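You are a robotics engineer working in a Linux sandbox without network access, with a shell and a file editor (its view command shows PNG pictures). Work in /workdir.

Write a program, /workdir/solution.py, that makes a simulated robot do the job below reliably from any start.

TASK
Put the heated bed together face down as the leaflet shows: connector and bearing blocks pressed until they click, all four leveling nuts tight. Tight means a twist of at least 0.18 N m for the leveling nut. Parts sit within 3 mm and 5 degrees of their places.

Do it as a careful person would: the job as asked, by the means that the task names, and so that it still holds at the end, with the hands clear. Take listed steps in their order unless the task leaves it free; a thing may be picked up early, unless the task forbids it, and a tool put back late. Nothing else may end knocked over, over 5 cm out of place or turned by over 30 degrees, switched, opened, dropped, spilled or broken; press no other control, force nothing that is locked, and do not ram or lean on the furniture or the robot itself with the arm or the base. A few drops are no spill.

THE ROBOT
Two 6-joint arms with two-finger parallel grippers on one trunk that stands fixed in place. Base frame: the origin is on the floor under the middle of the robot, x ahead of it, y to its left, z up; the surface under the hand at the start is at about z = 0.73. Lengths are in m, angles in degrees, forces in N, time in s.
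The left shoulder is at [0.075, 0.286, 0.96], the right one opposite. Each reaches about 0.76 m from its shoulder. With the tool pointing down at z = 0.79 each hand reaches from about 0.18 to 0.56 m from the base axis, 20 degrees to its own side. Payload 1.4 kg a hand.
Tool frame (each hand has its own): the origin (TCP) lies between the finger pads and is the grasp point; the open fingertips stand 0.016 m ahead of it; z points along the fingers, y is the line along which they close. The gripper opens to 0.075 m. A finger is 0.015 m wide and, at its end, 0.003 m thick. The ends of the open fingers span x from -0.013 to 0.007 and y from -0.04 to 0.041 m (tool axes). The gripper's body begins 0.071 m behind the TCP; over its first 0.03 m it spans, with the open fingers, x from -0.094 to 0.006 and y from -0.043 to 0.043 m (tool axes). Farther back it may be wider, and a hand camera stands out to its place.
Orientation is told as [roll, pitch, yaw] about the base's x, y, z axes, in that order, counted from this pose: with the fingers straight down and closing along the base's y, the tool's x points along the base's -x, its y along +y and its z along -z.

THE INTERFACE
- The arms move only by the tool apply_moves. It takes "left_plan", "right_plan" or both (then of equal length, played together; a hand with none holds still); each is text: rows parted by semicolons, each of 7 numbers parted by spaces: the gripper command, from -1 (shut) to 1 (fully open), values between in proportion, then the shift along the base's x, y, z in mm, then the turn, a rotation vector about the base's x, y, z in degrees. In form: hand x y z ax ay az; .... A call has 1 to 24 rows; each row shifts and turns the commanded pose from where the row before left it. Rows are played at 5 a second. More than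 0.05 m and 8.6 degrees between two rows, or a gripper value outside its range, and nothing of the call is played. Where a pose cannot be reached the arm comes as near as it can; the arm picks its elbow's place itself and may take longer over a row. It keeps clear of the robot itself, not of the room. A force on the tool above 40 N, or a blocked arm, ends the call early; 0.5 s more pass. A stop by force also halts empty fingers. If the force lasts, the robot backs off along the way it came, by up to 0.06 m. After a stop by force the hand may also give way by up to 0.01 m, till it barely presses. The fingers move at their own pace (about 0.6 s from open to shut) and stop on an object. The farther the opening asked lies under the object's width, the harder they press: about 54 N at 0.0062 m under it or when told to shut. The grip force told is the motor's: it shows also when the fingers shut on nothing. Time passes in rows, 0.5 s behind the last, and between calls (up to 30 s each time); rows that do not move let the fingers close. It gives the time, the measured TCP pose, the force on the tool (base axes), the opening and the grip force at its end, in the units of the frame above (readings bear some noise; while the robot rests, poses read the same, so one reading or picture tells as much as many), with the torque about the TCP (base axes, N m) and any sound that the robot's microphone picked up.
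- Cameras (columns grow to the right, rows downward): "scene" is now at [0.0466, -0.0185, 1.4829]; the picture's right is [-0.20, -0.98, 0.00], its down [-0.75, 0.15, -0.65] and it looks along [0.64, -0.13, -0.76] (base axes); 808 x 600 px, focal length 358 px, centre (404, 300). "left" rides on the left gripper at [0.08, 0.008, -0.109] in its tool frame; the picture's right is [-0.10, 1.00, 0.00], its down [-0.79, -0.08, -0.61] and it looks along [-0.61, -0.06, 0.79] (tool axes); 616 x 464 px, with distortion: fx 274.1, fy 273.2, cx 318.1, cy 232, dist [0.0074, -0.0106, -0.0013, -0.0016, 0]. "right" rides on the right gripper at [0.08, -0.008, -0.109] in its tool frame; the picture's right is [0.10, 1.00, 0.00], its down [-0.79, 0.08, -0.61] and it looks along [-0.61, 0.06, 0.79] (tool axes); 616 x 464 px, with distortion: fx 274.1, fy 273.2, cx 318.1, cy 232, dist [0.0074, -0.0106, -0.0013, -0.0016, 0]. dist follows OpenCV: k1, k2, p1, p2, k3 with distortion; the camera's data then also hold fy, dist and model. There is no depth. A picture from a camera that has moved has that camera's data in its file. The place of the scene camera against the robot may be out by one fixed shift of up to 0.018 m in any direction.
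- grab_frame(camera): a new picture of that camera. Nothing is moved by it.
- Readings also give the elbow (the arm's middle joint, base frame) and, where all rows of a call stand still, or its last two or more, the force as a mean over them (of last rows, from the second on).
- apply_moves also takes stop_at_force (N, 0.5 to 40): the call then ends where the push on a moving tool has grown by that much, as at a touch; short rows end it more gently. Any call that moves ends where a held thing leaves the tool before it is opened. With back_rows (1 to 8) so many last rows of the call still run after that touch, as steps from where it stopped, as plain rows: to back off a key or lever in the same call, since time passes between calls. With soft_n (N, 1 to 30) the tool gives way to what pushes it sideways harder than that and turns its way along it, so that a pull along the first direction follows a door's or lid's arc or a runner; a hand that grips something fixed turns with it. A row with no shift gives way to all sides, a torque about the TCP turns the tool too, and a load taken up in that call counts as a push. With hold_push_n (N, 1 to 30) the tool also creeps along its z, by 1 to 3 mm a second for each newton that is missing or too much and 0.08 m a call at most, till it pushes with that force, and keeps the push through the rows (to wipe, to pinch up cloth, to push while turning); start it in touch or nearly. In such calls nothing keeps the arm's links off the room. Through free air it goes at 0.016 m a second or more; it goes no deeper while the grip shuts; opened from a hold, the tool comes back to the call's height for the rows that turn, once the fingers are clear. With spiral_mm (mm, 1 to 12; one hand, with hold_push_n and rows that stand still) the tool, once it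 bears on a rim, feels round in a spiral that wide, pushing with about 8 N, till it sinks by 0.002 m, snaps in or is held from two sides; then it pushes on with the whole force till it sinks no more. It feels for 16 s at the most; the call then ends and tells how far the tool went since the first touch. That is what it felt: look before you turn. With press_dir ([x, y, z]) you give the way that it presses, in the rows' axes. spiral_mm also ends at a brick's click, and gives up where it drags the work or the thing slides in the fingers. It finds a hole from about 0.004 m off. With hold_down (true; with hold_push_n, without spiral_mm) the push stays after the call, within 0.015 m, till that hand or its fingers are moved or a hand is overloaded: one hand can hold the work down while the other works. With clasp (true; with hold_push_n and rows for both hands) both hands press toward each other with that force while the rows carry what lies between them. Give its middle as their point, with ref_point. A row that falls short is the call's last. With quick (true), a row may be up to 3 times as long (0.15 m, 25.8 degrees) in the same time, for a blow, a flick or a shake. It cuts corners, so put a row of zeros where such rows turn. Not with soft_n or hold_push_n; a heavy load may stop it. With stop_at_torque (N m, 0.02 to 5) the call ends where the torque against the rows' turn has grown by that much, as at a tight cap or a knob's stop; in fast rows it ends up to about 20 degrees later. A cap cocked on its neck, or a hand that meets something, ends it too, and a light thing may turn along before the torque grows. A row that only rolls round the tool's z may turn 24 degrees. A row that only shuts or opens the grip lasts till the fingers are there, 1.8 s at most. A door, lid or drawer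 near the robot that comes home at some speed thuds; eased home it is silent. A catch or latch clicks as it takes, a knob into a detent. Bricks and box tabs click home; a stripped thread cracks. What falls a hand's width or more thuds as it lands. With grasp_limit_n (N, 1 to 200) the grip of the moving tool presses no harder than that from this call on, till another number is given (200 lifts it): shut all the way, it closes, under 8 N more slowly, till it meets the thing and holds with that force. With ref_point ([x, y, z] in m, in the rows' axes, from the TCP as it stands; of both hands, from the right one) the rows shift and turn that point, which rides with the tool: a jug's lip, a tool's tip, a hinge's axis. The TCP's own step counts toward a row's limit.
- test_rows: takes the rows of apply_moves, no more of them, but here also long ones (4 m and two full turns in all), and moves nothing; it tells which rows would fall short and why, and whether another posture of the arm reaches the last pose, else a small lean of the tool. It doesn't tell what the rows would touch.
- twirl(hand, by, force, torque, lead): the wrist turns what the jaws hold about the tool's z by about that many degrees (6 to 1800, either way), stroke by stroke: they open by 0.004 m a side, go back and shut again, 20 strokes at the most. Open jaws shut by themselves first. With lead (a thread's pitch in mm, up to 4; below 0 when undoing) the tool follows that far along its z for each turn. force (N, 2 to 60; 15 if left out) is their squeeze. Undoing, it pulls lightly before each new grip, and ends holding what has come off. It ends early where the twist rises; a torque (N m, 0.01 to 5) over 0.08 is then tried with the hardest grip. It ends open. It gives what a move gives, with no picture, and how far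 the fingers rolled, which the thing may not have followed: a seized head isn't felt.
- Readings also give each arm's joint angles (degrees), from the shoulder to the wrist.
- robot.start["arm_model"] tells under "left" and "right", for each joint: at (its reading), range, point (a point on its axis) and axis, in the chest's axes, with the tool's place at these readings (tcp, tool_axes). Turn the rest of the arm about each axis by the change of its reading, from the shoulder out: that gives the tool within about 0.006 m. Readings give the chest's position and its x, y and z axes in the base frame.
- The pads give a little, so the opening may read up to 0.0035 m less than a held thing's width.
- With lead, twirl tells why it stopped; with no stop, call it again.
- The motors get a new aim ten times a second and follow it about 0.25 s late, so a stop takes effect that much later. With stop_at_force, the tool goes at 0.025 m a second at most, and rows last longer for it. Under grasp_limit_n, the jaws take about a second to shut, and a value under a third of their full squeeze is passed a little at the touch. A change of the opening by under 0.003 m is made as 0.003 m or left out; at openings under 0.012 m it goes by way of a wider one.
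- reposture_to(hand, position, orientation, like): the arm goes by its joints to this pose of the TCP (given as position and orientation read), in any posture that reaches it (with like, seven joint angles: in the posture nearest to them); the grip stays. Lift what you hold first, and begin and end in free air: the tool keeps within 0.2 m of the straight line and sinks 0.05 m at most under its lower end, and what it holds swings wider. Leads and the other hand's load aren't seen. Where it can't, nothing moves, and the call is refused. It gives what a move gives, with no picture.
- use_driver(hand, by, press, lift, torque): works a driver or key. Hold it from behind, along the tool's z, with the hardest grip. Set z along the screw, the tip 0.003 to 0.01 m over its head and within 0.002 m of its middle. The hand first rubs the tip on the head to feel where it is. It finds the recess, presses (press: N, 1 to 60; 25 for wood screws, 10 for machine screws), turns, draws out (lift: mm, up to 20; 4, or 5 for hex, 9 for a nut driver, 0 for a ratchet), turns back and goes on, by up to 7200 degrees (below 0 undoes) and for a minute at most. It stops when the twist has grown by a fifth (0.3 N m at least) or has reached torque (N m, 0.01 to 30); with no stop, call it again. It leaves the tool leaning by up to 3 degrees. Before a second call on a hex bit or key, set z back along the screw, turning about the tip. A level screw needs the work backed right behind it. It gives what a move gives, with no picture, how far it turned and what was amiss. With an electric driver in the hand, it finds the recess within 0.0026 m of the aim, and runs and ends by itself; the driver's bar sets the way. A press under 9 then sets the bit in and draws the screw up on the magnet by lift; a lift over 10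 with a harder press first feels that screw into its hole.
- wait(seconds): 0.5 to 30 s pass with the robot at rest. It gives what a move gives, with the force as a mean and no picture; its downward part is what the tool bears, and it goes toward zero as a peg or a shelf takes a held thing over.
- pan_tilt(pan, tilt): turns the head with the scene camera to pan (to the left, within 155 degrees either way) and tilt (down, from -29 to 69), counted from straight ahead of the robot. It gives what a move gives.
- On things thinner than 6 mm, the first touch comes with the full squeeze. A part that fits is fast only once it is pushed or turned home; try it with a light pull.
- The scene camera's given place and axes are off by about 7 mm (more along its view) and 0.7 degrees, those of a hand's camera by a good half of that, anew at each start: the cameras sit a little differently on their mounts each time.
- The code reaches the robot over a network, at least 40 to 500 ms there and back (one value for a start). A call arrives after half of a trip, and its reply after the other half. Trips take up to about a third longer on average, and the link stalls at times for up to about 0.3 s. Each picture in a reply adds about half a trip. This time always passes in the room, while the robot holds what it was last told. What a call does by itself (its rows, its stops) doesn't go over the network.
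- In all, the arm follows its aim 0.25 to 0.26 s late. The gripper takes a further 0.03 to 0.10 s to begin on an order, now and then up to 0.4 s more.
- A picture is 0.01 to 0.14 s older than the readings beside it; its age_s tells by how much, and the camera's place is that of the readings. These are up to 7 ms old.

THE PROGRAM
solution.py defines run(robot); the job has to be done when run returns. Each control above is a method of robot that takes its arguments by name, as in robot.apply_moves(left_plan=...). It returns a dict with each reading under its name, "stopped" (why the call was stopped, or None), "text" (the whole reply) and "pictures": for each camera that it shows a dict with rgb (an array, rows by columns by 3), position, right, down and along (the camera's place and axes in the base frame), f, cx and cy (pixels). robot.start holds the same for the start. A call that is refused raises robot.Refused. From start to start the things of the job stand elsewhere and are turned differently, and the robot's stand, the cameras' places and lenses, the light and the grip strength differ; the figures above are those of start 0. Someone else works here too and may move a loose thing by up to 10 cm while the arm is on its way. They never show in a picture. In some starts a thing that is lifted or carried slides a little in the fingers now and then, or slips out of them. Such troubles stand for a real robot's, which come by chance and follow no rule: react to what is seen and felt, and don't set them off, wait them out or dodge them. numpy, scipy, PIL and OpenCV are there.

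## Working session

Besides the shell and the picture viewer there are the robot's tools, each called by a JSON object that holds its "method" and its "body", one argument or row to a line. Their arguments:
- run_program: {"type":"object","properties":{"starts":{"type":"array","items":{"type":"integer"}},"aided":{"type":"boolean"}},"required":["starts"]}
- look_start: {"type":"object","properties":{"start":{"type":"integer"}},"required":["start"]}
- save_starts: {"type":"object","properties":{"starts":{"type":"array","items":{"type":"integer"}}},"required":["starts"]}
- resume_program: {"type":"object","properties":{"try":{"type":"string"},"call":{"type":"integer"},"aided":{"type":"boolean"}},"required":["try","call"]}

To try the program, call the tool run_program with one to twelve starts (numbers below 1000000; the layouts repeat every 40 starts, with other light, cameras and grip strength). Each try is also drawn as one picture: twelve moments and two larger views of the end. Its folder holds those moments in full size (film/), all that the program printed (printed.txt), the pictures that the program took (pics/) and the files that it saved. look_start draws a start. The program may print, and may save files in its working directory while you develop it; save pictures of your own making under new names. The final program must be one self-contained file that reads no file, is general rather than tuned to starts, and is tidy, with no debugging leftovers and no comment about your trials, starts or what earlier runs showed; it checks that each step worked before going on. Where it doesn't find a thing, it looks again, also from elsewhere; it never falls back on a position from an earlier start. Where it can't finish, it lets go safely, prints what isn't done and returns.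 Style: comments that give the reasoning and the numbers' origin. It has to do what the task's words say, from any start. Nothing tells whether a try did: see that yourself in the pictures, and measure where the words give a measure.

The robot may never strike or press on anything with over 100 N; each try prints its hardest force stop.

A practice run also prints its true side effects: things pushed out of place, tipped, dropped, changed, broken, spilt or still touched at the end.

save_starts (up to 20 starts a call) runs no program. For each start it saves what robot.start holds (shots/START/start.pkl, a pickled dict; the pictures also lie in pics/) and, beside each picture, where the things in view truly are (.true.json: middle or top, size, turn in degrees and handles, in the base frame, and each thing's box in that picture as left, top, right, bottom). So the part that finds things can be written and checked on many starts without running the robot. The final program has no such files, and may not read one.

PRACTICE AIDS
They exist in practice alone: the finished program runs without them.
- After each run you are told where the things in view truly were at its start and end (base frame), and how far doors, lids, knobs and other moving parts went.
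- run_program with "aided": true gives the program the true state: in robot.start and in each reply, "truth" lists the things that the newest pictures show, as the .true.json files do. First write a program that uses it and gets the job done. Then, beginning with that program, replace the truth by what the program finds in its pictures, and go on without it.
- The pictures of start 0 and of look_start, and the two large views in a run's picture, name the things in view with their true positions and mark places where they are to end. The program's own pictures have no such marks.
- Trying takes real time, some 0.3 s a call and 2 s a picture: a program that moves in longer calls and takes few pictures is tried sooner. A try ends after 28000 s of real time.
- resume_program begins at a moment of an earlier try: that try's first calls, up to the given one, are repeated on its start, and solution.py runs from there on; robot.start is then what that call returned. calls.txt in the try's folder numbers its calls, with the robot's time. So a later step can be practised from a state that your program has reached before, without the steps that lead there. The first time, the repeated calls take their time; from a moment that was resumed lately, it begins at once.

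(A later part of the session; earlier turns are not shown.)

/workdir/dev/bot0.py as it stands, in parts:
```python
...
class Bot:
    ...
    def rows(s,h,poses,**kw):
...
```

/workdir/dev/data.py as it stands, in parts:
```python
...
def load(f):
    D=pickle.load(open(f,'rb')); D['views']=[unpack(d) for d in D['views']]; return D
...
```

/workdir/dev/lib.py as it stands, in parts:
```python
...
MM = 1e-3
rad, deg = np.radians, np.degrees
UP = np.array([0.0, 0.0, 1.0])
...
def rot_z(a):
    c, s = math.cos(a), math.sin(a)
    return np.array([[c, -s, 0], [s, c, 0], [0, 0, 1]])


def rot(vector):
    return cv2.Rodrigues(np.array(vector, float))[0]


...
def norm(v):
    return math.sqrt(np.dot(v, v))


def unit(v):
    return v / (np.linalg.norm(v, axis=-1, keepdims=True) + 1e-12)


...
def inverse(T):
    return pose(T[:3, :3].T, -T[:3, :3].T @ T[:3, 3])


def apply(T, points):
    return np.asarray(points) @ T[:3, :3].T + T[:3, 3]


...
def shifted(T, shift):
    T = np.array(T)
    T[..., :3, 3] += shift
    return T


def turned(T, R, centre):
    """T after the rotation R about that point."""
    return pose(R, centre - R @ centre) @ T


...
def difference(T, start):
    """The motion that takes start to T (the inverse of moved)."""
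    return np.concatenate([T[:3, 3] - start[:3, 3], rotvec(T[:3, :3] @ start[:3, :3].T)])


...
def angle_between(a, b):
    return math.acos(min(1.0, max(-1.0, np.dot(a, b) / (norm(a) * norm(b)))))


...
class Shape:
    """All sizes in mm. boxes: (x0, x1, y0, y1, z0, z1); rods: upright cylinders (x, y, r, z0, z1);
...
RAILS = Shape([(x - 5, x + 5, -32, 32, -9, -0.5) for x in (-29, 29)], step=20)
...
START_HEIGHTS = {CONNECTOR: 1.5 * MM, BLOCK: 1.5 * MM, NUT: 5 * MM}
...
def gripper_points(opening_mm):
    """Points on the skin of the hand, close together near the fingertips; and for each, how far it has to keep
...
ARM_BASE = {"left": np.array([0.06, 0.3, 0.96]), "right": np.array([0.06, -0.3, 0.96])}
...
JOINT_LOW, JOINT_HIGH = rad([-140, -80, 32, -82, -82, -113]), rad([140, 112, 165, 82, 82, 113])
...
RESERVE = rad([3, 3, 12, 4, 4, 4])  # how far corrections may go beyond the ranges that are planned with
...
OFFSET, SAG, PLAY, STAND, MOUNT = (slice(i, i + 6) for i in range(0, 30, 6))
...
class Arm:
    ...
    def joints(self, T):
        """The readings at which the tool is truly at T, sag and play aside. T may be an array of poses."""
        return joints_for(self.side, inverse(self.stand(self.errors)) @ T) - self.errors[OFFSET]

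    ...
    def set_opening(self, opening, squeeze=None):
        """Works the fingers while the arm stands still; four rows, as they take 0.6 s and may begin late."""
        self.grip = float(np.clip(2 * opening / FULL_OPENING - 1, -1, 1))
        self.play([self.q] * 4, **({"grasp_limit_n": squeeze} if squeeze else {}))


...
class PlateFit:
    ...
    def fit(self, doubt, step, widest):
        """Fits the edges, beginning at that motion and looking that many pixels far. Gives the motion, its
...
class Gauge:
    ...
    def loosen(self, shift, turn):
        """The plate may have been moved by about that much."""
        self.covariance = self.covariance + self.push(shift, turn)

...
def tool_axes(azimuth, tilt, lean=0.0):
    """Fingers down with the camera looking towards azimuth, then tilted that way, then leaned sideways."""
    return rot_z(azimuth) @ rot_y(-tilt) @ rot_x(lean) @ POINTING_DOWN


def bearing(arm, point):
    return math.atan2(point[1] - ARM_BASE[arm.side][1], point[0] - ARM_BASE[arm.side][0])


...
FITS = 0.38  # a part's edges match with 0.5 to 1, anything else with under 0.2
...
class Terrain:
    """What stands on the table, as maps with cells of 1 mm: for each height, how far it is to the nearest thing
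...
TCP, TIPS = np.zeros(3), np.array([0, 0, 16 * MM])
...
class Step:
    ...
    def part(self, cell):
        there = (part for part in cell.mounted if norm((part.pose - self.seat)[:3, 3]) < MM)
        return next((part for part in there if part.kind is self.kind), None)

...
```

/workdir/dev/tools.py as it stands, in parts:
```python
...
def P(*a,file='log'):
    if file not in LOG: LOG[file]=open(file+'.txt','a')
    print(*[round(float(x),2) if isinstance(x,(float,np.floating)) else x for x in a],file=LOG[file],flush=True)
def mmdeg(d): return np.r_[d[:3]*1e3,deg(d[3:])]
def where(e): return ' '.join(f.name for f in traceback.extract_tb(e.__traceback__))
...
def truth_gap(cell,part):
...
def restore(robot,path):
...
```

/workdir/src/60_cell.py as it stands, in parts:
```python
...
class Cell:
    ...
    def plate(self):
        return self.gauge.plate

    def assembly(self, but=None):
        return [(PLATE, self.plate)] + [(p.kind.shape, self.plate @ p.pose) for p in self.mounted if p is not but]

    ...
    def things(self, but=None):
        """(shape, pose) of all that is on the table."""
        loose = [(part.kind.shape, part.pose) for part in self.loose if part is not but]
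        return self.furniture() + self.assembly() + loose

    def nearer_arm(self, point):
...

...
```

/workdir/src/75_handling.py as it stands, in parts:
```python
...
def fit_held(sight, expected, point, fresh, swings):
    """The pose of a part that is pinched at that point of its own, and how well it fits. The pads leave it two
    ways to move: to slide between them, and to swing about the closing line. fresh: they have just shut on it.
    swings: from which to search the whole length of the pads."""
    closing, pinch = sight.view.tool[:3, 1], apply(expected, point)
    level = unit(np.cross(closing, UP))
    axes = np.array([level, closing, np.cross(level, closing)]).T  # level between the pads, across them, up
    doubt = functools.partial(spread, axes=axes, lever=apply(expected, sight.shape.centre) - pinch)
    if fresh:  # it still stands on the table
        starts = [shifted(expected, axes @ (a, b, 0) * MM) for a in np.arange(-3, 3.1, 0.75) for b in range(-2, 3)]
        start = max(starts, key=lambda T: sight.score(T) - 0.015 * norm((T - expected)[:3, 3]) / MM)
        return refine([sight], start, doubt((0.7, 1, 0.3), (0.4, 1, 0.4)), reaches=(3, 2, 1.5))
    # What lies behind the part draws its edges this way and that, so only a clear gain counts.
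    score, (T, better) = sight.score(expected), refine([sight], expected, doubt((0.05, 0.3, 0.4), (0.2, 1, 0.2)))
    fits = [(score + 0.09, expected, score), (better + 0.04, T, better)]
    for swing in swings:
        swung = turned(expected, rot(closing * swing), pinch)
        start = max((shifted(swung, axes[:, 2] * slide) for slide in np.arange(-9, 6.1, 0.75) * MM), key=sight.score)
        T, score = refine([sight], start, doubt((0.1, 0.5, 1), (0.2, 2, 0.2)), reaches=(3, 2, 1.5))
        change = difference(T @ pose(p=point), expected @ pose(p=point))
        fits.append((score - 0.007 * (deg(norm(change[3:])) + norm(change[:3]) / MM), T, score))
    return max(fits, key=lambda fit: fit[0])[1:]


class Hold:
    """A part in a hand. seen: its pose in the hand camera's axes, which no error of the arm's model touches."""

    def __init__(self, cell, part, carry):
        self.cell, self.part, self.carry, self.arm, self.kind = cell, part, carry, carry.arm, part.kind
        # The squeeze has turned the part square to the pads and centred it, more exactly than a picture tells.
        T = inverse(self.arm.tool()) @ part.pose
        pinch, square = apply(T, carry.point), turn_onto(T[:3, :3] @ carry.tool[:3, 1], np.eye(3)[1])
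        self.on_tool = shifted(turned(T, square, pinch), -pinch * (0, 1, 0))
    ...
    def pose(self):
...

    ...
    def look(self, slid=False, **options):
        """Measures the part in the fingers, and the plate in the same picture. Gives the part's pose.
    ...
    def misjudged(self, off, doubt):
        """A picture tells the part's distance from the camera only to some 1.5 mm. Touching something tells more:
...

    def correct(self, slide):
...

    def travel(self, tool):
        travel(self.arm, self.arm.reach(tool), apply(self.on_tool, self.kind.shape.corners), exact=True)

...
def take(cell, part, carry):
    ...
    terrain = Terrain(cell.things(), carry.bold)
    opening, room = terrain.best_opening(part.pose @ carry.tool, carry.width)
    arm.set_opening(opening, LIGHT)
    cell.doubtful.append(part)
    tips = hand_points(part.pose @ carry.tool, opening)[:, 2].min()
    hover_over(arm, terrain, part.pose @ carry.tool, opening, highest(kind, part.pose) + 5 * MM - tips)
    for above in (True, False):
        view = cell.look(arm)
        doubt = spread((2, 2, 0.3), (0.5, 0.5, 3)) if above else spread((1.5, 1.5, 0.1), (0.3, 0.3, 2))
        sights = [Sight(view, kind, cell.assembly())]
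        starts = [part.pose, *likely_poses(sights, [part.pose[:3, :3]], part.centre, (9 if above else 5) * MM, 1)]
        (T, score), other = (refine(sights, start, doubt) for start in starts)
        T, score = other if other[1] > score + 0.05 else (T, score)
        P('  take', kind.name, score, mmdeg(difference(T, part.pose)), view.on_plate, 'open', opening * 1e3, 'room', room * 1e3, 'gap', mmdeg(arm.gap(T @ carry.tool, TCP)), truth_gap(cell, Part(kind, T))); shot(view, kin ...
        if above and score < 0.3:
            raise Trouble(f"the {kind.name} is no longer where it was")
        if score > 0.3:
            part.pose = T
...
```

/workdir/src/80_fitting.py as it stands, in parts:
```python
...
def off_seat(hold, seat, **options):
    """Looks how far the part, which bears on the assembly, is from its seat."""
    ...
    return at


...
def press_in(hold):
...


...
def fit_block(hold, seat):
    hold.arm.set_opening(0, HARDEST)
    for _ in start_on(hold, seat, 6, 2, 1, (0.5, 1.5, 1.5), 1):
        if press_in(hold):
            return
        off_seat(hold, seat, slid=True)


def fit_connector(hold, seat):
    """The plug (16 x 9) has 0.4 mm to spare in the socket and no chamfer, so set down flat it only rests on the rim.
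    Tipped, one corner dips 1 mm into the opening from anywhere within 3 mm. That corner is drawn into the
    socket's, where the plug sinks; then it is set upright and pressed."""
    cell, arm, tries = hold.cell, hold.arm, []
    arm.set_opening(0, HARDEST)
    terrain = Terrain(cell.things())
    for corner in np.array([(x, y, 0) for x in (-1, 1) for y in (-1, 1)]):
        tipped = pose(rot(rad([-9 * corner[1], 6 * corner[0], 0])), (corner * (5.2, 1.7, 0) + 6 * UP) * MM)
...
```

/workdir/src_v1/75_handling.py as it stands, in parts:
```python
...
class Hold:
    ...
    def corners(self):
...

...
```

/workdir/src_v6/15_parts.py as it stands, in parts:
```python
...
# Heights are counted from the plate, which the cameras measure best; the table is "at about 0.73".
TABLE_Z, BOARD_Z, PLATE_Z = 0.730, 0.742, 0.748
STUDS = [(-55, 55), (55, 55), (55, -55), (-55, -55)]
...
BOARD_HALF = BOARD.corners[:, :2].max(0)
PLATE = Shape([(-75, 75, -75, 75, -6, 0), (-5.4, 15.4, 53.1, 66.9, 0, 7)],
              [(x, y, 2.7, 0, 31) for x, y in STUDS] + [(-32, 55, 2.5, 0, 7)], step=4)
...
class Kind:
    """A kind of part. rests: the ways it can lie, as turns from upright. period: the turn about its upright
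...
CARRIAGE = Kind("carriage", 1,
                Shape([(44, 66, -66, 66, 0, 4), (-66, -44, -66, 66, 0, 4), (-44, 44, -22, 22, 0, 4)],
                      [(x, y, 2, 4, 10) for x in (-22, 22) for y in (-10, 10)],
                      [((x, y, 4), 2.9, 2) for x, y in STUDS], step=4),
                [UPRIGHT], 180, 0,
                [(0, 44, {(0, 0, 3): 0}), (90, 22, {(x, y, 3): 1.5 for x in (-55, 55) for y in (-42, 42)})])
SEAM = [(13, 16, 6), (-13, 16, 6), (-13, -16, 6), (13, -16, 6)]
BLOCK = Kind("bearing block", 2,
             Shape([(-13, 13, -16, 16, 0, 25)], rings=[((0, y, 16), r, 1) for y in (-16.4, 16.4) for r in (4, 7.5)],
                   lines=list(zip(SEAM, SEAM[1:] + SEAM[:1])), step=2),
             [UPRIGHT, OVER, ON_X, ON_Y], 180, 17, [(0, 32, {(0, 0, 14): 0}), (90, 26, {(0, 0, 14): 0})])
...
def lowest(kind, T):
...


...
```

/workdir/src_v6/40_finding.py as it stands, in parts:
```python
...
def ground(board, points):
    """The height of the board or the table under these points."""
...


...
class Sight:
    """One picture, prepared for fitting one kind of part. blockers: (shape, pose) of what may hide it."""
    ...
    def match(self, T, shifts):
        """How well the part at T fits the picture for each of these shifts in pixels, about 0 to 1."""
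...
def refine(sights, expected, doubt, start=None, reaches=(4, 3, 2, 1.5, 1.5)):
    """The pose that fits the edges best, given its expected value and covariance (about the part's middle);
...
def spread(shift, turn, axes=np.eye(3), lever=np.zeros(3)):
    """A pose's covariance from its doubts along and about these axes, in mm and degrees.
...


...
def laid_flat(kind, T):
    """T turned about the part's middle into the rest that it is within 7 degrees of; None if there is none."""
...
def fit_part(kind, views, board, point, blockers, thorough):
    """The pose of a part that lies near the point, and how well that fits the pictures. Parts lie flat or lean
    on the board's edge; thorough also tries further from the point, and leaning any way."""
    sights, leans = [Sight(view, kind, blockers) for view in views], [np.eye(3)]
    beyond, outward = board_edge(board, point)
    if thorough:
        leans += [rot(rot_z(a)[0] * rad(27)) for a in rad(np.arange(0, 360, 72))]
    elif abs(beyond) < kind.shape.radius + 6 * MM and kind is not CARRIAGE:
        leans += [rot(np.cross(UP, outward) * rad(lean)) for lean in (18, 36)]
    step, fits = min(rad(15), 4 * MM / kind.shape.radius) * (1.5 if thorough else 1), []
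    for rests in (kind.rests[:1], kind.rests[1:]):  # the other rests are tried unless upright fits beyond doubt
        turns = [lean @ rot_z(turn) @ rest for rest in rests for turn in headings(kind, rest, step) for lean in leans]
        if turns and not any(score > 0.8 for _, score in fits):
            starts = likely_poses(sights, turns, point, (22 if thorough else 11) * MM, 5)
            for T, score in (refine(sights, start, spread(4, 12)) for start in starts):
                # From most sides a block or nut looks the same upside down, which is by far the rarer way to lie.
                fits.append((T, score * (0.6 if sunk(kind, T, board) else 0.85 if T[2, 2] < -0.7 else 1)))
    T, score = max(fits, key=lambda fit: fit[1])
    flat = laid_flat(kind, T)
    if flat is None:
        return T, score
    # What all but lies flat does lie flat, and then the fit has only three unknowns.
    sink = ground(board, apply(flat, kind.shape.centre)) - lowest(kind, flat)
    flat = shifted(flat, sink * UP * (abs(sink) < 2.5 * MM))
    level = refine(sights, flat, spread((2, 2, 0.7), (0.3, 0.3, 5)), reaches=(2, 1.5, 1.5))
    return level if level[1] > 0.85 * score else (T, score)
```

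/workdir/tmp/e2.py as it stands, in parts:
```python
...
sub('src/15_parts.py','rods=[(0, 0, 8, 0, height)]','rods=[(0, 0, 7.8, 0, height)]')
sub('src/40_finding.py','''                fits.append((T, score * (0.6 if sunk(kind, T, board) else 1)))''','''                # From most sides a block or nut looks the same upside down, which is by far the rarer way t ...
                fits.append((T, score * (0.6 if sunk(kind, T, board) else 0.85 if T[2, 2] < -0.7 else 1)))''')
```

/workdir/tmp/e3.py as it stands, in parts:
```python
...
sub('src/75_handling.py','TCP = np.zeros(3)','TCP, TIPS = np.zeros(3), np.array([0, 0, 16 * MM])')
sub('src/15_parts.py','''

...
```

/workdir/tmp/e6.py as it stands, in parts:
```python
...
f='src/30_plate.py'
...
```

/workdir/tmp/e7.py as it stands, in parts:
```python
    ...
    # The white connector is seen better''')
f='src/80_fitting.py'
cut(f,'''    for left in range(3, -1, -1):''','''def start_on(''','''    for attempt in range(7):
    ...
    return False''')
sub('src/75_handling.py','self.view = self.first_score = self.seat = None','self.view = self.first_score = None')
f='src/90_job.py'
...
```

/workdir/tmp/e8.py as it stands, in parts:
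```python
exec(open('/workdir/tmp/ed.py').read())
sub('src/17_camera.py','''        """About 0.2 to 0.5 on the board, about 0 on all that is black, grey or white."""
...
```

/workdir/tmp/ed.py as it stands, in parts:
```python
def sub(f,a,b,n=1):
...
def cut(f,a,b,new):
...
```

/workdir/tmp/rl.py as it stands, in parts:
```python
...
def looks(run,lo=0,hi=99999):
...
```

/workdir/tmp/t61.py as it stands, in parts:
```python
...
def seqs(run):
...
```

```bash
cd /workdir; cp -r src src_v7; cat > tmp/e9.py <<'E'
exec(open('/workdir/tmp/ed.py').read())
sub('src/15_parts.py','0.730, 0.742, 0.748','0.730, 0.742, 0.7488')
sub('src/15_parts.py','(-75, 75, -75, 75, -6, 0)','(-75, 75, -75, 75, -6.8, 0)')
sub('src/15_parts.py','''SEAM = [(13, 16, 6), (-13, 16, 6), (-13, -16, 6), (13, -16, 6)]
BLOCK = Kind("bearing block", 2,
             Shape([(-13, 13, -16, 16, 0, 25)], rings=[((0, y, 16), r, 1) for y in (-16.4, 16.4) for r in (4, 7.5)],
''','''# A block is 26 x 32 x 25, but its rounded edges show a little further in.
SEAM = [(12.6 * x, 15.85 * y, 6.8) for x, y in ((1, 1), (-1, 1), (-1, -1), (1, -1))]
BLOCK = Kind("bearing block", 2,
             Shape([(-12.6, 12.6, -15.85, 15.85, 0, 24.55)],
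                   rings=[((0, y, 16.2), r, 1) for y in (-16.7, 16.7) for r in (3.8, 7.6)],
''')
cut('src/40_finding.py','''    # What all but lies flat does lie flat''',None,'''    # What all but lies flat does lie flat, and its height is then known better than the pictures tell it.
    level, kept = refine(sights, flat, spread(2, (0.02, 0.02, 5)), reaches=(2, 1.5, 1.5))
    if kept < 0.85 * score:
        return T, score
    sink = ground(board, apply(level, kind.shape.centre)) - lowest(kind, level) + kind.stand
    return shifted(level, sink * UP * (abs(sink) < 5 * MM)), kept
''')
sub('src/40_finding.py',' + kind.stand','')
sub('src/75_handling.py','''        doubt = spread((2, 2, 0.3), (0.5, 0.5, 3)) if above else spread((1.5, 1.5, 0.1), (0.3, 0.3, 2))
''','''        doubt = spread((2, 2, 0.02), (0.02, 0.02, 3))  # a single picture tells nothing new of height and lean
''')
cut('src/75_handling.py','''        return refine([sight], start, doubt((0.7, 1, 0.3)''','''class Hold:''','''        return refine([sight], start, doubt((0.7, 1, 0.02), (0.1, 0.1, 0.4)), reaches=(3, 2, 1.5))
    # What lies behind the part draws its edges this way and that, so only a clear gain counts; for a swing, which
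    # a single picture tells least, a larger one.
    fits = [(sight.score(expected) + 0.09, expected, sight.score(expected))]
    starts = [(expected, 0.04, (0.05, 0.3, 0.4))]
    for swing in swings:
        swung = turned(expected, rot(closing * swing), pinch)
        slides = (shifted(swung, axes[:, 2] * slide) for slide in np.arange(-12, 6.1, 0.75) * MM)
        starts.append((max(slides, key=sight.score), 0, (0.1, 0.5, 1)))
    for (start, bonus, shift), turn in itertools.product(starts, (0.1, 2)):
        T, score = refine([sight], start, doubt(shift, (0.2, turn, 0.2)), reaches=(3, 2, 1.5))
        change = difference(T @ pose(p=point), expected @ pose(p=point))
        slide, swing = norm(change[:3]) / MM, deg(norm(change[3:]))
        fits.append((score + bonus - 0.007 * slide - 0.004 * swing - min(0.04 * swing, 0.1), T, score))
    return max(fits, key=lambda fit: fit[0])[1:]


''')
E
python3 tmp/e9.py; cat > tmp/ih.py <<'E'
exec(open('/workdir/tmp/rl.py').read())
import re
np.set_printoptions(precision=1,suppress=True,linewidth=200)
R=collections.defaultdict(list)
for d in sys.argv[1:]:
    run=d; seqs=[]; cur=None
    for l in open(f'runs/{d}/log.txt'):
        if l.startswith('====='): cur=[]; seqs.append(cur) if 'final' in l else 0
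        m=re.match(r'   look (\S+) (\S+) (S?) moved \[(.*?)\] (\d+) #(\d+) TRUE-mine \[(.*?)\] tilt (\d+)',l)
        if m and cur is not None: cur.append((int(m.group(6)),int(m.group(5)),np.array(m.group(7).split(),float),int(m.group(8)),m.group(3)))
    V={v.call:v for v in looks(run) if any(v.call==s[0] for q in seqs for s in q[:6])}
    for q in seqs:
        if len(q)<3 or q[0][0] not in V: continue
        v=V[q[0][0]]; kind=v.kind; T=v.T
        ck=[f for f in glob.glob(f'runs/{d}/c[01]*.pkl') if int(f[:-4].split('_')[-1])<q[0][0]]
        cell=restore(None,max(ck,key=lambda f:int(f[:-4].split('_')[-1])))
        flat=laid_flat(kind,T); pinch=apply(inverse(T),apply(v.tool,[0,0,0.008]))
        point=min((np.array(p)*MM for h in kind.holds for p in h[2]),key=lambda p:norm(p-pinch))
        if flat is not None and kind is not CARRIAGE:
            c=apply(flat,kind.shape.centre); ray=unit(c-v.eye); sink=(0.7412 if lowest(kind,flat)>0.736 else 0.7292)-lowest(kind,flat)
            T=shifted(flat,ray*sink/ray[2])
        T,first=fit_held(Sight(v,kind,cell.assembly()),T,point,True,[]); first=max(first,FITS); seen=inverse(v.pose)@T; rows=[]
        for call,ns,tm,tilt,S in q[1:6]:
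            if call not in V or S: break
            v=V[call]; sight=Sight(v,kind,cell.assembly()); exp=v.pose@seen; slid=ns>0
            kept=sight.score(exp)/first; swings=rad(np.arange(-27,28,9)) if kept<0.5+0.25*slid else [0.0]*slid
            T,sc=fit_held(sight,exp,point,False,swings); seen=inverse(v.pose)@T
            ch=difference(T,exp)
            if abs(ch).max()>1e-6: print('   ',run[4:],kind.name,call,'kept %.2f sc %.2f'%(kept,sc),mmdeg(ch))
            dz=(apply(T,kind.shape.centre)-apply(v.T,kind.shape.centre))[2]*1e3
            if tilt<20: rows.append((tm[2]-0.8,tm[2]-0.8-dz,deg(angle_between(v.T[:3,2],UP))-tilt,deg(angle_between(T[:3,2],UP))-tilt))
        if rows:
            r=np.mean(rows,0); R[kind.name].append(r)
            if max(abs(r[:2]))>2 or max(abs(r[2:]))>2.5: print(run[4:],kind.name,q[0][0],'z old/new, tilt old/new',r)
for k,r in R.items(): print(k,len(r),'mean',np.mean(r,0),'rms',np.sqrt(np.mean(np.square(r),0)))
E
export OMP_NUM_THREADS=1; (timeout 570 python3 -u tmp/ih.py 035_start2 035_start6 035_start12 035_start13 035_start14 033_start9 033_start16 033_start5 > tmp/ih1.txt 2>&1 &  timeout 570 python3 -u tmp/ih.py 035_start17 035_start18 035_start20 035_start22 033_start24 033_start28 033_start30 033_start25 > tmp/ih2.txt 2>&1; wait); cat tmp/ih1.txt tmp/ih2.txt | cut -c1-130
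```

```text
start2 bearing block 533 z old/new, tilt old/new [ 2.2 -0.2 -0.4 -0.2]
    start2 bearing block 808 kept 0.73 sc 0.67 [ 0.1 -0.   0.7  0.1 -0.3 -0.1]
start2 bearing block 803 z old/new, tilt old/new [-0.4 -1.4 -2.9  0.1]
    start6 carriage 526 kept 0.88 sc 0.82 [ 0.1  0.1  0.9 -0.  -0.7  0.1]
    start12 short spacer 487 kept 0.96 sc 0.68 [ 0.1 -0.2 -0.   0.   0.   0. ]
    start12 carriage 618 kept 0.88 sc 0.75 [-0.2 -0.1  0.9 -0.7 -0.2 -0.1]
    start13 bearing block 624 kept 0.83 sc 0.92 [ 0.   0.1 -2.2  0.  -0.1 -0. ]
    start13 bearing block 1033 kept 0.69 sc 0.64 [ 0.1  0.3 -1.5  0.1 -0.1 -0.1]
    start14 strain relief 243 kept 0.44 sc 0.54 [ 0.  -0.   0.9  0.  -0.1  0. ]
    start14 strain relief 256 kept 0.38 sc 0.53 [ 0.  -0.1  1.3  0.  -0.2 -0.1]
start9 carriage 685 z old/new, tilt old/new [ 4.6  4.6 -3.4 -3.4]
start16 short spacer 441 z old/new, tilt old/new [4.  1.2 0.7 0.8]
start16 carriage 619 z old/new, tilt old/new [ 2.3  2.3 -1.8 -1.8]
    start16 bearing block 709 kept 0.47 sc 0.70 [  0.1  -0.1 -12.6   0.    0.    0. ]
start16 bearing block 705 z old/new, tilt old/new [-5.  -0.2 -1.7 -0.1]
strain relief 7 mean [ 0.5 -0.2 -0.3 -0. ] rms [0.8 0.6 0.6 0.3]
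connector 7 mean [-0.2  0.1  0.2  0.1] rms [0.4 0.4 0.4 0.3]
short spacer 7 mean [ 0.9  0.7 -0.6  0. ] rms [1.7 0.9 0.9 0.3]
tall spacer 21 mean [ 0.1  0.2 -0.4 -0.1] rms [0.5 0.5 0.6 0.4]
carriage 7 mean [ 1.   1.  -0.8 -0.8] rms [2.  2.  1.5 1.5]
bearing block 16 mean [ 0.3 -0.  -1.  -0.1] rms [1.6 0.5 1.3 0.3]
leveling nut 5 mean [ 0.2  0.2 -0.7  0.1] rms [0.6 0.3 0.9 0.2]
start17 short spacer 343 z old/new, tilt old/new [ 0.2 -0.  -2.6 -0.4]
    start17 carriage 485 kept 0.29 sc 0.89 [ 0.4 -0.  -6.1 -0.1 -0.2  0. ]
    start17 bearing block 513 kept 0.70 sc 0.74 [ 0.1  0.  -2.3  0.1 -0.   0. ]
start17 bearing block 507 z old/new, tilt old/new [ 0.3  1.3 -3.8 -2.3]
    start17 bearing block 900 kept 0.89 sc 0.78 [-0.   0.1  0.3  0.1  0.  -0. ]
    start18 tall spacer 408 kept 1.25 sc 0.77 [ 0.  -0.   0.4 -0.   0.  -0. ]
start18 tall spacer 396 z old/new, tilt old/new [ 2.8  2.7 -1.  -0.7]
    start18 carriage 472 kept 0.36 sc 0.38 [-0.2 -0.  -2.2  0.1  0.1  0.1]
start18 carriage 468 z old/new, tilt old/new [-1.1 -1.2 -2.8 -2.7]
start18 bearing block 513 z old/new, tilt old/new [ 2.2 -0.3 -0.6  0. ]
    start22 tall spacer 452 kept 0.42 sc 0.67 [-0.2 -0.2  0.2 -0.8  1.5  0. ]
    start24 strain relief 164 kept 0.48 sc 0.70 [ 0.  -0.  -3.7 -0.1  0.   0.2]
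    start24 carriage 589 kept 1.12 sc 0.59 [ 0.  -0.3 -0.4 -0.2  0.2 -0.2]
    start24 carriage 599 kept 1.05 sc 0.58 [-0.1  0.   0.5 -0.7 -0.8  0.2]
start30 strain relief 219 z old/new, tilt old/new [2.2 1.4 0.  0.4]
    start30 bearing block 587 kept 0.66 sc 0.59 [ 0.2 -0.1  1.5 -0.1 -0.1  0.1]
strain relief 8 mean [ 0.8  0.3 -0.3  0.2] rms [1.4 0.7 0.8 0.6]
connector 8 mean [-0.   0.3 -0.1  0. ] rms [0.5 0.6 0.6 0.5]
short spacer 8 mean [ 0.3  0.3 -1.3 -0.3] rms [0.8 0.6 1.5 0.6]
tall spacer 21 mean [ 0.3  0.5 -0.4 -0. ] rms [0.7 0.8 0.6 0.3]
carriage 8 mean [-0.1 -0.  -0.3 -0.3] rms [0.4 0.5 1.  1. ]
bearing block 18 mean [ 0.6  0.3 -0.8 -0.2] rms [1.  0.7 1.2 0.6]
leveling nut 4 mean [-0.2  0.3 -0.6  0.1] rms [0.5 0.5 0.8 0.2]
```

```bash
cd /workdir; cat > tmp/e10.py <<'E'
exec(open('/workdir/tmp/ed.py').read())
cut('src/40_finding.py','''    sink = ground(board, apply(level''',None,'''    sink = ground(board, apply(level, kind.shape.centre)) - lowest(kind, level)
    if kind is CARRIAGE and sink < -5 * MM:
        sink -= RAILS.corners[:, 2].min()
    return shifted(level, sink * UP * (abs(sink) < 5 * MM)), kept
''')
sub('src/80_fitting.py','''        if press_in(hold):
            return
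        off_seat(hold, seat, slid=True)


def fit_connector''','''        if press_in(hold):
            return
        at = off_seat(hold, seat, slid=True)[:3]
        if at[2] > 3 * MM:  # it has only stood on the pins' tops
            hold.correct(hold.misjudged(at - 6 * MM * UP, (np.inf, np.inf, 1)))
            continue
        # It is on its pins, but held so askew that its edge bears on the carriage. Loosened, it rights itself.
        hold.loosen(shifted(seat, START_HEIGHTS[BLOCK] * UP))
        if press_in(hold):
            return


def fit_connector''')
sub('src/75_handling.py','''    def travel(self, tool):
''','''    def loosen(self, place):
        """Opens the fingers a little for a moment, in which the part settles at that place on the plate."""
        self.arm.set_opening(self.carry.width + 3 * MM)
        self.arm.set_opening(0)
        self.view = self.cell.look(self.arm, [(self.kind.shape, self.pose)], strained=True, at_plate=True)
        self.part.pose = self.cell.plate @ place
        self.seen, self.on_tool = (inverse(T) @ self.part.pose for T in (self.view.pose, self.view.tool))
        P('  loosened', self.arm.opening * 1e3, self.view.on_plate, truth_gap(self.cell, self.part))  #D

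    def travel(self, tool):
''')
E
python3 tmp/e10.py; cat src/70_grasps.py
```

```text
# ---------------------------------------------------------------------------
# Choosing how to hold a part. One grip has to suit both where it lies and where
# it goes; if none does, the part is set down in between, the other way up, turned,
# or where the other arm can take it.
# ---------------------------------------------------------------------------

class Terrain:
    """What stands on the table, as maps with cells of 1 mm: for each height, how far it is to the nearest thing
    that reaches higher. Things count as solid right down, so where the hand has room it can also come and go
    straight from above. things: (shape, pose). bold: the hand keeps only a third of its usual distance."""

    CORNER, CELLS = np.array([0.05, -0.65]), (850, 1300)

    def __init__(self, things, bold=False):
        self.bold = bold
        solids = [apply(T, solid) for shape, T in [*things, (ARM_STAND, np.eye(4))] for solid in shape.solids]
        tops = np.array([max(round(2 * solid[:, 2].max() / MM) * MM / 2, TABLE_Z + MM) for solid in solids])
        self.levels, free = np.r_[TABLE_Z, np.unique(tops)], np.ones(self.CELLS, np.uint8)
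        self.maps = np.zeros((len(self.levels) + 1, *self.CELLS), np.uint8)  # in half mm
        self.maps[-1] = 255
        for i in range(len(self.levels) - 1, 0, -1):
            for solid in itertools.compress(solids, tops == self.levels[i]):
                outline = ((solid[:, :2] - self.CORNER)[:, ::-1] / MM * 16).round().astype(np.int32, order="C")
                cv2.fillConvexPoly(free, cv2.convexHull(outline), 0, shift=4)
            self.maps[i] = cv2.convertScaleAbs(cv2.distanceTransform(free, cv2.DIST_L2, 5), alpha=2)

    def distance(self, points):
        cells = np.clip(((points[..., :2] - self.CORNER) / MM).round(), 0, np.subtract(self.CELLS, 1)).astype(int)
        return self.maps[np.searchsorted(self.levels, points[..., 2]), cells[..., 0], cells[..., 1]] * (MM / 2)

    def room(self, tools, opening):
        """For an array of tool poses, by how much the hand could be off sideways without touching anything."""
        points, beside, below = gripper_points(round(opening / MM))
        beside, below, rooms = beside / (3 if self.bold else 1), below / (3 if self.bold else 1), []
        for T in np.array_split(np.asarray(tools), len(tools) // 1000 + 1):
            rooms.append((self.distance(apply_all(T, points) - below[:, None] * UP) - beside).min(1))
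        return np.concatenate(rooms)

    def best_opening(self, T, width):
        """The opening that leaves the fingers most room inside and outside, and that room."""
        openings = np.minimum(width + np.array([4, 6, 8, 11, 14, 18, 23, 28]) * MM, FULL_OPENING)
        rooms = np.array([self.room([T], opening)[0] for opening in openings])
        best = (rooms + 0.1 * openings).argmax()
        return openings[best], rooms[best]


class Grips:
    """All ways to pinch a kind of part, as arrays by pinch and by the tool's tilt about the closing line.
    tool: the tool's pose on the part. point, width: what is pinched. cost: less is firmer. firm: good for mounting.
    bold: also with the very tips and edges of the pads, which will do to get a part into the open."""

    TILTS = rad(np.arange(0, 360, 6))
    # How far the fingertips go past the point and how far beside it they are, in mm.
    FIRM, SLIGHT = [(2.5, 0), (4.5, 0), (7, 0), (10, 0)], [(1, 0), (1.5, -3.5), (1.5, 3.5), (4, -4), (4, 4)]

    def __init__(self, kind, bold):
        pinches = []
        for turn, width, points in kind.holds:
            skin, _, _ = gripper_points(round(width + 6))
            ways = itertools.product(points.items(), (0, 180) if kind.period else (0,), self.FIRM + self.SLIGHT * bold)
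            for (point, cost), side, (past, aside) in ways:
                axes = [tool_axes(rad(turn + side), tilt) for tilt in self.TILTS]
                tools = np.array([pose(R, (point + R @ (aside, 0, past - 16)) * MM) for R in axes])
                clear = [kind.shape.distance(apply(T, skin)).min() > 2 * MM for T in tools]
                costs = np.where(clear, cost + 4 / past + 0.5 * abs(aside), np.inf)
                pinches.append((tools, np.array(point) * MM, width * MM, costs, (past, aside) in self.FIRM))
        self.tool, self.point, self.width, self.cost, self.firm = map(np.array, zip(*pinches))


grips_for = functools.lru_cache(None)(Grips)


def twins(kind, T):
    """The poses in which the part looks the same as at T. For round parts, those with their y about level."""
    if not kind.period:
        T = T @ pose(rot_z(math.atan2(T[2, 1], T[2, 0])))
    poses = [T @ pose(rot_z(turn)) for turn in np.arange(0, 2 * np.pi - 1e-6, kind.period or rad(15))]
    if kind in (SHORT_SPACER, TALL_SPACER) and T[2, 2] < 0.9:
        poses += [P @ pose(rot_x(np.pi), 2 * kind.shape.centre) for P in poses]
    return [P for P in poses if kind.period or abs(P[2, 1]) < 0.25]


def posture_costs(arm, tools, bold=False):
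    """For an array of tool poses: infinite unless the arm can be there and 35 mm above; else a cost that grows
    near the joints' limits, and as the wrist leaves its stiffest place, which is over the fingertips."""
    q = np.array([arm.joints(tools), arm.joints(shifted(tools, 35 * MM * UP))])
    spare = np.nan_to_num(np.minimum(q - JOINT_LOW, JOINT_HIGH - q), nan=-1).min(0)
    slant = np.arccos(np.clip(-tools[:, 2, :3] @ unit(WRIST_TO_TCP), -1, 1))
    costs = (np.exp(-spare / rad(12)).sum(1) + (slant / rad(30)) ** 2 + (q[0, :, 4] / rad(45)) ** 2
             + (tools[:, 2, 1] / 0.2) ** 2)
    return np.where((spare > -0.6 * RESERVE * bold).all(1), costs, np.inf)


def stance_costs(cell, grips, poses, terrain, gaps=(4, 7, 11), weight=0.4):
    """What it costs to have the hand on the part at these poses, by arm, pose, pinch and tilt.
    gaps: between pad and part, in mm; the best counts. weight: how much the arm's posture matters."""
    poses = np.array(poses)
    costs = np.full((2, len(poses), *grips.cost.shape), np.inf, np.float32)
    for i, (tools, width) in enumerate(zip(grips.tool, grips.width)):
        # Beyond a tilt of 55 degrees the camera is in the table.
        upward = poses[:, 2, :3] @ tools[:, :3, 1:3]
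        steep = (upward[..., 1] < -0.57) & (np.abs(upward[..., 0]) < 0.55)
        tilt, at = np.nonzero(steep & np.isfinite(grips.cost[i, :, None]))
        T = poses[at] @ tools[tilt]
        postures = np.array([posture_costs(arm, T, terrain.bold) * weight for arm in cell.arms.values()])
        for arm, failed in cell.mishaps[-4:]:
            alike = (T[:, :3, :3] * failed[:3, :3]).sum((1, 2)) > 1 + 2 * math.cos(rad(20))
            postures[SIDES.index(arm.side)] += 2 * alike
        some = np.isfinite(postures).any(0)
        room = np.max([terrain.room(T[some], min(width + 2 * gap * MM, FULL_OPENING)) for gap in gaps], axis=0)
        tight = np.where(room > MM, 3 * np.exp((MM - room) / (1.5 * MM)) + 0.5 * np.exp(-room / (8 * MM)), np.inf)
        costs[:, at[some], i, tilt[some]] = postures[:, some] + tight
    return costs


def free_places(cell, kind, terrain):
    """Level places with room around them, spread over what the arms reach well. They are on the board or on
    the 9 cm of table before its middle, as the table ends or other things lie further off."""
    local = np.stack(np.meshgrid(np.arange(-0.34, 0.341, 0.01), np.arange(-0.24, 0.141, 0.01), 0), -1).reshape(-1, 3)
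    points = apply(cell.board, local)
    points[:, 2] = ground(cell.board, points)
    room = terrain.distance(points + MM * UP) - kind.shape.radius
    usable = (np.abs((np.abs(local[:, :2]) - BOARD_HALF).max(1)) > kind.shape.radius + 8 * MM) & (room > 14 * MM)
    usable &= (local[:, 1] > -BOARD_HALF[1]) | (np.abs(local[:, 0]) < 0.22)
    # The white connector is seen better on the board than on the white table.
    costs = np.where(usable, -2 * np.minimum(room, 0.05) + 0.02 * (kind is CONNECTOR) * (points[:, 2] < BOARD_Z), 9)
    wishes = [(0.33, 0)] + [(x, out * y) for x, y in ((0.36, 0.08), (0.34, 0.2), (0.45, 0.22), (0.42, 0.34))
                            for out in (1, -1)]
    best = {(costs + np.linalg.norm(points[:, :2] - wish, axis=1)).argmin() for wish in wishes}
    return [points[i] for i in sorted(best) if usable[i]]


def stations(cell, kind, terrain):
    """The poses in which a part can be set down; and for each the number of its station, which twins share."""
    poses, numbers = [], []
    for place, rest in itertools.product(free_places(cell, kind, terrain), kind.rests):
        for turn in headings(kind, rest, rad(30)):
            T = pose(rot_z(turn) @ rest)
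            T = shifted(T, place - np.r_[apply(T, kind.shape.centre)[:2], lowest(kind, T)])
            number = len(poses)
            poses += twins(kind, T)
            numbers += [number] * (len(poses) - number)
    return np.array(poses), np.array(numbers)


class Carry:
    """One move of a part. start, goal: its poses. final: the goal is the one asked for, not a station."""

    def __init__(self, arm, grips, pinch, tilt, start, goal, final, cost, bold):
        self.arm, self.start, self.goal, self.final, self.cost, self.bold = arm, start, goal, final, cost, bold
        self.tool, self.point, self.width = grips.tool[pinch, tilt], grips.point[pinch], grips.width[pinch]


# The hand can tilt by 48 degrees one way and 36 the other before it meets the table, not quite enough to stand
# a part up. So a part may be set down leaning by one or two steps of tilt, from which it drops onto its foot.
LEANS = {0: 0.0, 1: 0.6, -1: 0.6, 2: 1.8, -2: 1.8}
REGRIP_COST = 1.5


def next_carry(cell, part, goals=None, reserved=(), bold=False):
    """The first carry on the cheapest way to one of the goal poses, by way of three stations at most. Without
    goals, the part only has to get off the reserved things. bold: in taking it; that is tried if nothing else does."""
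    kind, grips, starts = part.kind, grips_for(part.kind, bold), twins(part.kind, part.pose)
    takes = stance_costs(cell, grips, starts, Terrain(cell.things(), bold))
    terrain = Terrain(cell.things(part) + list(reserved))
    finals = stance_costs(cell, grips, goals, terrain, (2,), 1.0) if goals else np.full_like(takes, np.inf)
    first, direct = takes.min(1) + grips.cost, np.where(grips.firm[:, None], finals.min(1), np.inf)
    onward = direct  # by arm and grip: the cost of all that follows once the part is held that way
    if np.isfinite(first).any() and not (first + direct).min() < (direct + grips.cost).min() + 2 * REGRIP_COST:
        poses, numbers = stations(cell, kind, terrain)
        if len(poses):
            stances = stance_costs(cell, grips, poses, terrain, (8,))
            puts = functools.reduce(np.minimum, (np.roll(stances, -lean, -1) + cost for lean, cost in LEANS.items()))
            puts += REGRIP_COST + 0.5 * (poses[:, 2, 2] < 0.99)[:, None, None]
            for _ in range(3):
                rest = np.full(len(poses), np.inf if goals else 0.0)
                np.minimum.at(rest, numbers, (stances + (grips.cost + onward)[:, None]).min((0, 2, 3)))
                via = puts + rest[numbers, None, None].astype(np.float32)
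                onward = np.minimum(direct, via.min(1))
    a, pinch, tilt = best = np.unravel_index((first + onward).argmin(), first.shape)
    if not np.isfinite((first + onward)[best]):
        if not bold:
            return next_carry(cell, part, goals, reserved, True)
        raise Trouble(f"no grip brings the {kind.name} to its place")
    final = bool(direct[best] <= onward[best])
    if final:
        goal = goals[finals[a, :, pinch, tilt].argmin()]
    else:
        at = via[a, :, pinch, tilt].argmin()
        lean = min(LEANS, key=lambda n: stances[a, at, pinch, (tilt + n) % len(Grips.TILTS)] + LEANS[n])
        goal = poses[at] @ grips.tool[pinch, (tilt + lean) % len(Grips.TILTS)] @ inverse(grips.tool[pinch, tilt])
        goal = shifted(goal, (lowest(kind, poses[at]) - lowest(kind, goal)) * UP)
    start = starts[takes[a, :, pinch, tilt].argmin()]
    return Carry(cell.arms[SIDES[a]], grips, pinch, tilt, start, goal, final, (first + onward)[best] + 5 * bold, bold)


def within_grasp(cell, part, things, bold=False):
    """Whether a hand could take the part if only these things stood about."""
    grips, terrain = grips_for(part.kind, bold), Terrain(things, bold)
    return np.isfinite(stance_costs(cell, grips, twins(part.kind, part.pose), terrain)).any()
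```

```bash
cd /workdir; cat > tmp/dn.py <<'E'
exec(open('/workdir/tmp/rl.py').read())
np.set_printoptions(precision=1,suppress=True,linewidth=200)
cell=restore(None,sorted(glob.glob('runs/033_start24/c00*.pkl'))[0])
far=lambda p:min(norm((p.centre-b)[:2]) for b in ARM_BASE.values())
part=max(cell.loose,key=far); print(part.kind.name,part.centre*1e3,far(part),apply(inverse(cell.board),part.centre)*1e3,[(p.kind.name,(p.centre*1e3).round()) for p in cell.loose if norm(p.centre-part.centre)<.15], cell.plate[:3,3])
terrain=Terrain(cell.things(part),True); arm=cell.nearer_arm(part.centre); b=bearing(arm,part.centre)
G=np.array(list(itertools.product(range(-24,25,6),range(40,71,2),range(-90,91,5))),float)
R=np.array([tool_axes(b+rad(a),rad(t))@rot_z(rad(r)) for a,t,r in G])
for dr in range(-20,41,10):
  for up in (0,4):
    c=part.centre+dr*MM*rot_z(b)[:,0]+up*MM*UP
    T=np.array([pose(r,c-12*MM*r[:,2]) for r in R])
    q=arm.joints(T); ok=(np.nan_to_num(np.minimum(q-JOINT_LOW,JOINT_HIGH-q),nan=-1)>-0.6*RESERVE).all(1)
    slope=deg(np.arcsin(abs(T[:,2,1])))
    out=[]
    for op in (26,34):
        room=np.full(len(T),-1.); room[ok]=terrain.room(T[ok],op*MM) if ok.any() else 0
        good=ok&(room>MM); i=np.where(good,slope,999).argmin()
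        out+=[good.sum(),G[i],round(slope[i]),deg(q[i]).round()] if good.any() else [0]
    print(dr,up,*out)
E
OMP_NUM_THREADS=1 timeout 500 python3 -u tmp/dn.py
```

```text
tall spacer [737.2  57.6 749.4] 0.7192950476995469 [-311.5   29.7    7.4] [('tall spacer', array([737.,  58., 749.])), ('carriage', array([687., -34., 757.]))] [ 0.4 -0.1  0.7]
-20 0 0 0
-20 4 5 [-6. 52.  0.] 0 [-18.  87.  25.  19.  -6.  -8.] 1 [  0.  52. -10.] 8 [-18.  86.  28.  18.  -1.   6.]
-10 0 0 0
-10 4 0 0
0 0 0 0
0 4 0 0
10 0 0 0
10 4 0 0
20 0 0 0
20 4 0 0
30 0 0 0
30 4 0 0
40 0 0 0
40 4 0 0
```

{"method": "look_start", "body": {
  "start": 24
}}

```text
time: 0.0
left_position: [0.2977, 0.4064, 0.9558]
left_orientation: [0.1, 0.4, 0.5]
left_force: [0.5, -0.2, -0.8]
left_wrist_torque: [-0.04, 0.04, -0.01]
left_opening: 0.075
left_grip_force: 0.1
left_joint angles: [-20.6, 7.0, 0.0, 102.8, 70.6, 90.2, -20.2]
left_elbow: [0.1091, 0.3179, 1.222]
right_position: [0.3397, -0.262, 0.9571]
right_orientation: [-0.4, -0.3, 0.3]
right_force: [-0.8, -0.7, 0.5]
right_wrist_torque: [0.02, 0.02, -0.02]
right_opening: 0.075
right_grip_force: 0.0
right_joint angles: [7.0, 11.6, 0.0, 96.9, 71.2, 90.5, 6.7]
right_elbow: [0.1331, -0.2911, 1.2191]
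chest position: [-0.0002, -0.0001, 0.96]
chest axes: [[1.0, 0.0, 0.0], [0.0, 1.0, 0.0], [0.0, 0.0, 1.0]]
head pan, tilt: [-18.9, 61.7]
pictures: runs/036_start24/pics/000_scene.png, runs/036_start24/pics/000_right.png, runs/036_start24/pics/000_left.png
```

View /workdir/runs/036_start24/pics/000_scene.png

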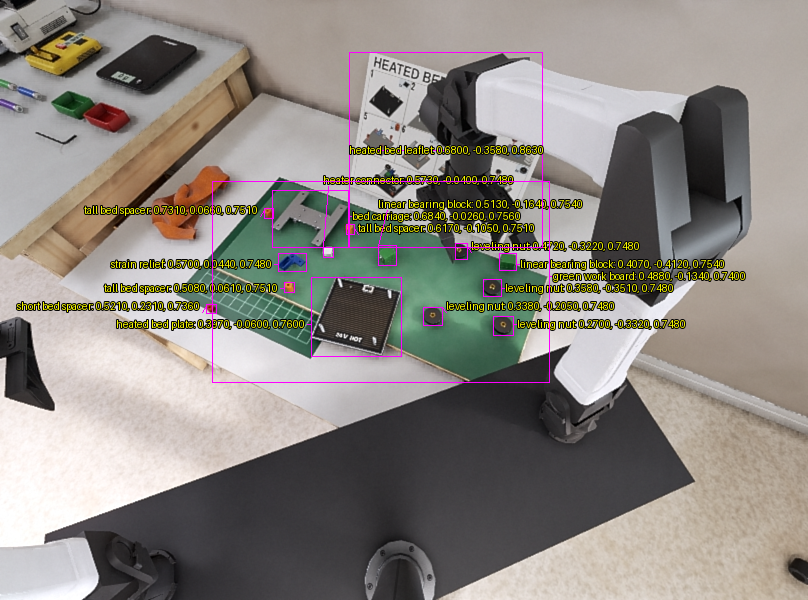

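```bash
cd /workdir; python3 -c "
import json
d=json.load(open('shots/24/pics/000_scene.true.json'))
for t in d: print(t['name'],t.get('centre'),t.get('yaw'),t.get('tilt'),t.get('size'))
"; python3 - <<'E'
import pickle
s=pickle.load(open('/workdir/shots/24/start.pkl','rb'))
print(s['arm_model']['left'])
E
```

```text
{'at': [-20.63, 6.95, 0.0, 102.82, 70.59, 90.23, -20.16], 'range': [[-148.0, 173.0], [-88.0, 118.0], [0.0, 0.0], [2.0, 175.0], [-88.0, 88.0], [2.0, 178.0], [-118.0, 118.0]], 'point': [[0.06, 0.3, -0.0409], [0.0787, 0.307, 0.0], [0.0787, 0.307, 0.0], [0.1086, 0.3183, 0.2621], [0.3434, 0.4067, 0.2356], [0.3799, 0.4204, 0.1614], [0.3427, 0.4066, 0.1263]], 'axis': [[0.0, 0.0, -1.0], [-0.3523, 0.9359, 0.0], [0.0, 0.0, 0.0], [-0.3523, 0.9359, 0.0], [-0.3523, 0.9359, 0.0], [0.9359, 0.3523, -0.0065], [0.0075, -0.0015, 1.0]], 'slides': [False, False, False, False, False, False, False], 'tcp': [0.2977, 0.4064, -0.0043], 'tool_axes': [[-0.9999, -0.0081, 0.0074], [-0.0081, 1.0, 0.0016], [-0.0075, 0.0015, -1.0]]}Traceback (most recent call last):
  File "<string>", line 4, in <module>
    for t in d: print(t['name'],t.get('centre'),t.get('yaw'),t.get('tilt'),t.get('size'))
                      ~^^^^^^^^
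TypeError: string indices must be integers, not 'str'
```

```bash
cd /workdir; cat > tmp/dn2.py <<'E'
exec(open('/workdir/tmp/rl.py').read())
np.set_printoptions(precision=1,suppress=True,linewidth=200)
cell=restore(None,sorted(glob.glob('runs/033_start24/c00*.pkl'))[0])
far=lambda p:min(norm((p.centre-b)[:2]) for b in ARM_BASE.values())
part=max(cell.loose,key=far); arm=cell.nearer_arm(part.centre); b=bearing(arm,part.centre)
print(deg(arm.errors[OFFSET]),mmdeg(arm.errors[STAND]))
# for each roll: the farthest fingertip radius with tips 10 mm over the board and all hand points over it
for op in (0,28):
  pts,_,_=gripper_points(op); nf=len(pts)-40-4*2-12
  for roll in range(0,121,15):
    best=(0,)
    for a in range(-30,31,6):
      for t in range(30,80,1):
        R=tool_axes(b+rad(a),rad(t))@rot_z(rad(roll))
        h=(pts-TIPS)@R[2]
        if h.min()<-9*MM-(8*MM if op and roll>0 else 0) or h[nf:].min()<-6*MM: continue
        rs=np.arange(.66,.80,.002); T=np.array([pose(R,np.r_[ARM_BASE[arm.side][:2],0]+r*rot_z(b)[:,0]+.753*UP-R@TIPS) for r in rs])
        q=arm.joints(T); ok=(np.nan_to_num(np.minimum(q-JOINT_LOW,JOINT_HIGH-q),nan=-1)>-0.6*RESERVE).all(1)
        if ok.any(): best=max(best,(round(rs[ok].max(),3),a,t,round(deg(math.asin(abs(R[2,1])))),round(h[:nf].min()*1e3)))
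    print(op,roll,best)
E
OMP_NUM_THREADS=1 timeout 500 python3 -u tmp/dn2.py
```

```text
[-1.   0.5 -1.  -2.1  0.7  3.7] [-4.8  2.3 -0.6 -0.2 -0.9 -0. ]
0 0 (np.float64(0.706), 0, 53, 0, -5)
0 15 (np.float64(0.704), 0, 52, 12, -6)
0 30 (np.float64(0.71), -6, 53, 24, -6)
0 45 (np.float64(0.724), -6, 56, 36, -6)
0 60 (np.float64(0.742), -12, 61, 49, -5)
0 75 (np.float64(0.75), -12, 63, 59, -4)
0 90 (np.float64(0.754), -12, 63, 63, -3)
0 105 (np.float64(0.736), -6, 52, 50, -4)
0 120 (np.float64(0.71), 6, 43, 36, -4)
28 0 (np.float64(0.706), 0, 53, 0, -5)
28 15 (np.float64(0.704), 0, 52, 12, -8)
28 30 (np.float64(0.71), -6, 53, 24, -11)
28 45 (np.float64(0.724), -6, 56, 36, -14)
28 60 (np.float64(0.742), -12, 61, 49, -16)
28 75 (np.float64(0.75), -12, 63, 59, -16)
28 90 (np.float64(0.754), -12, 63, 63, -15)
28 105 (np.float64(0.736), -6, 52, 50, -14)
28 120 (np.float64(0.71), 6, 43, 36, -12)
```

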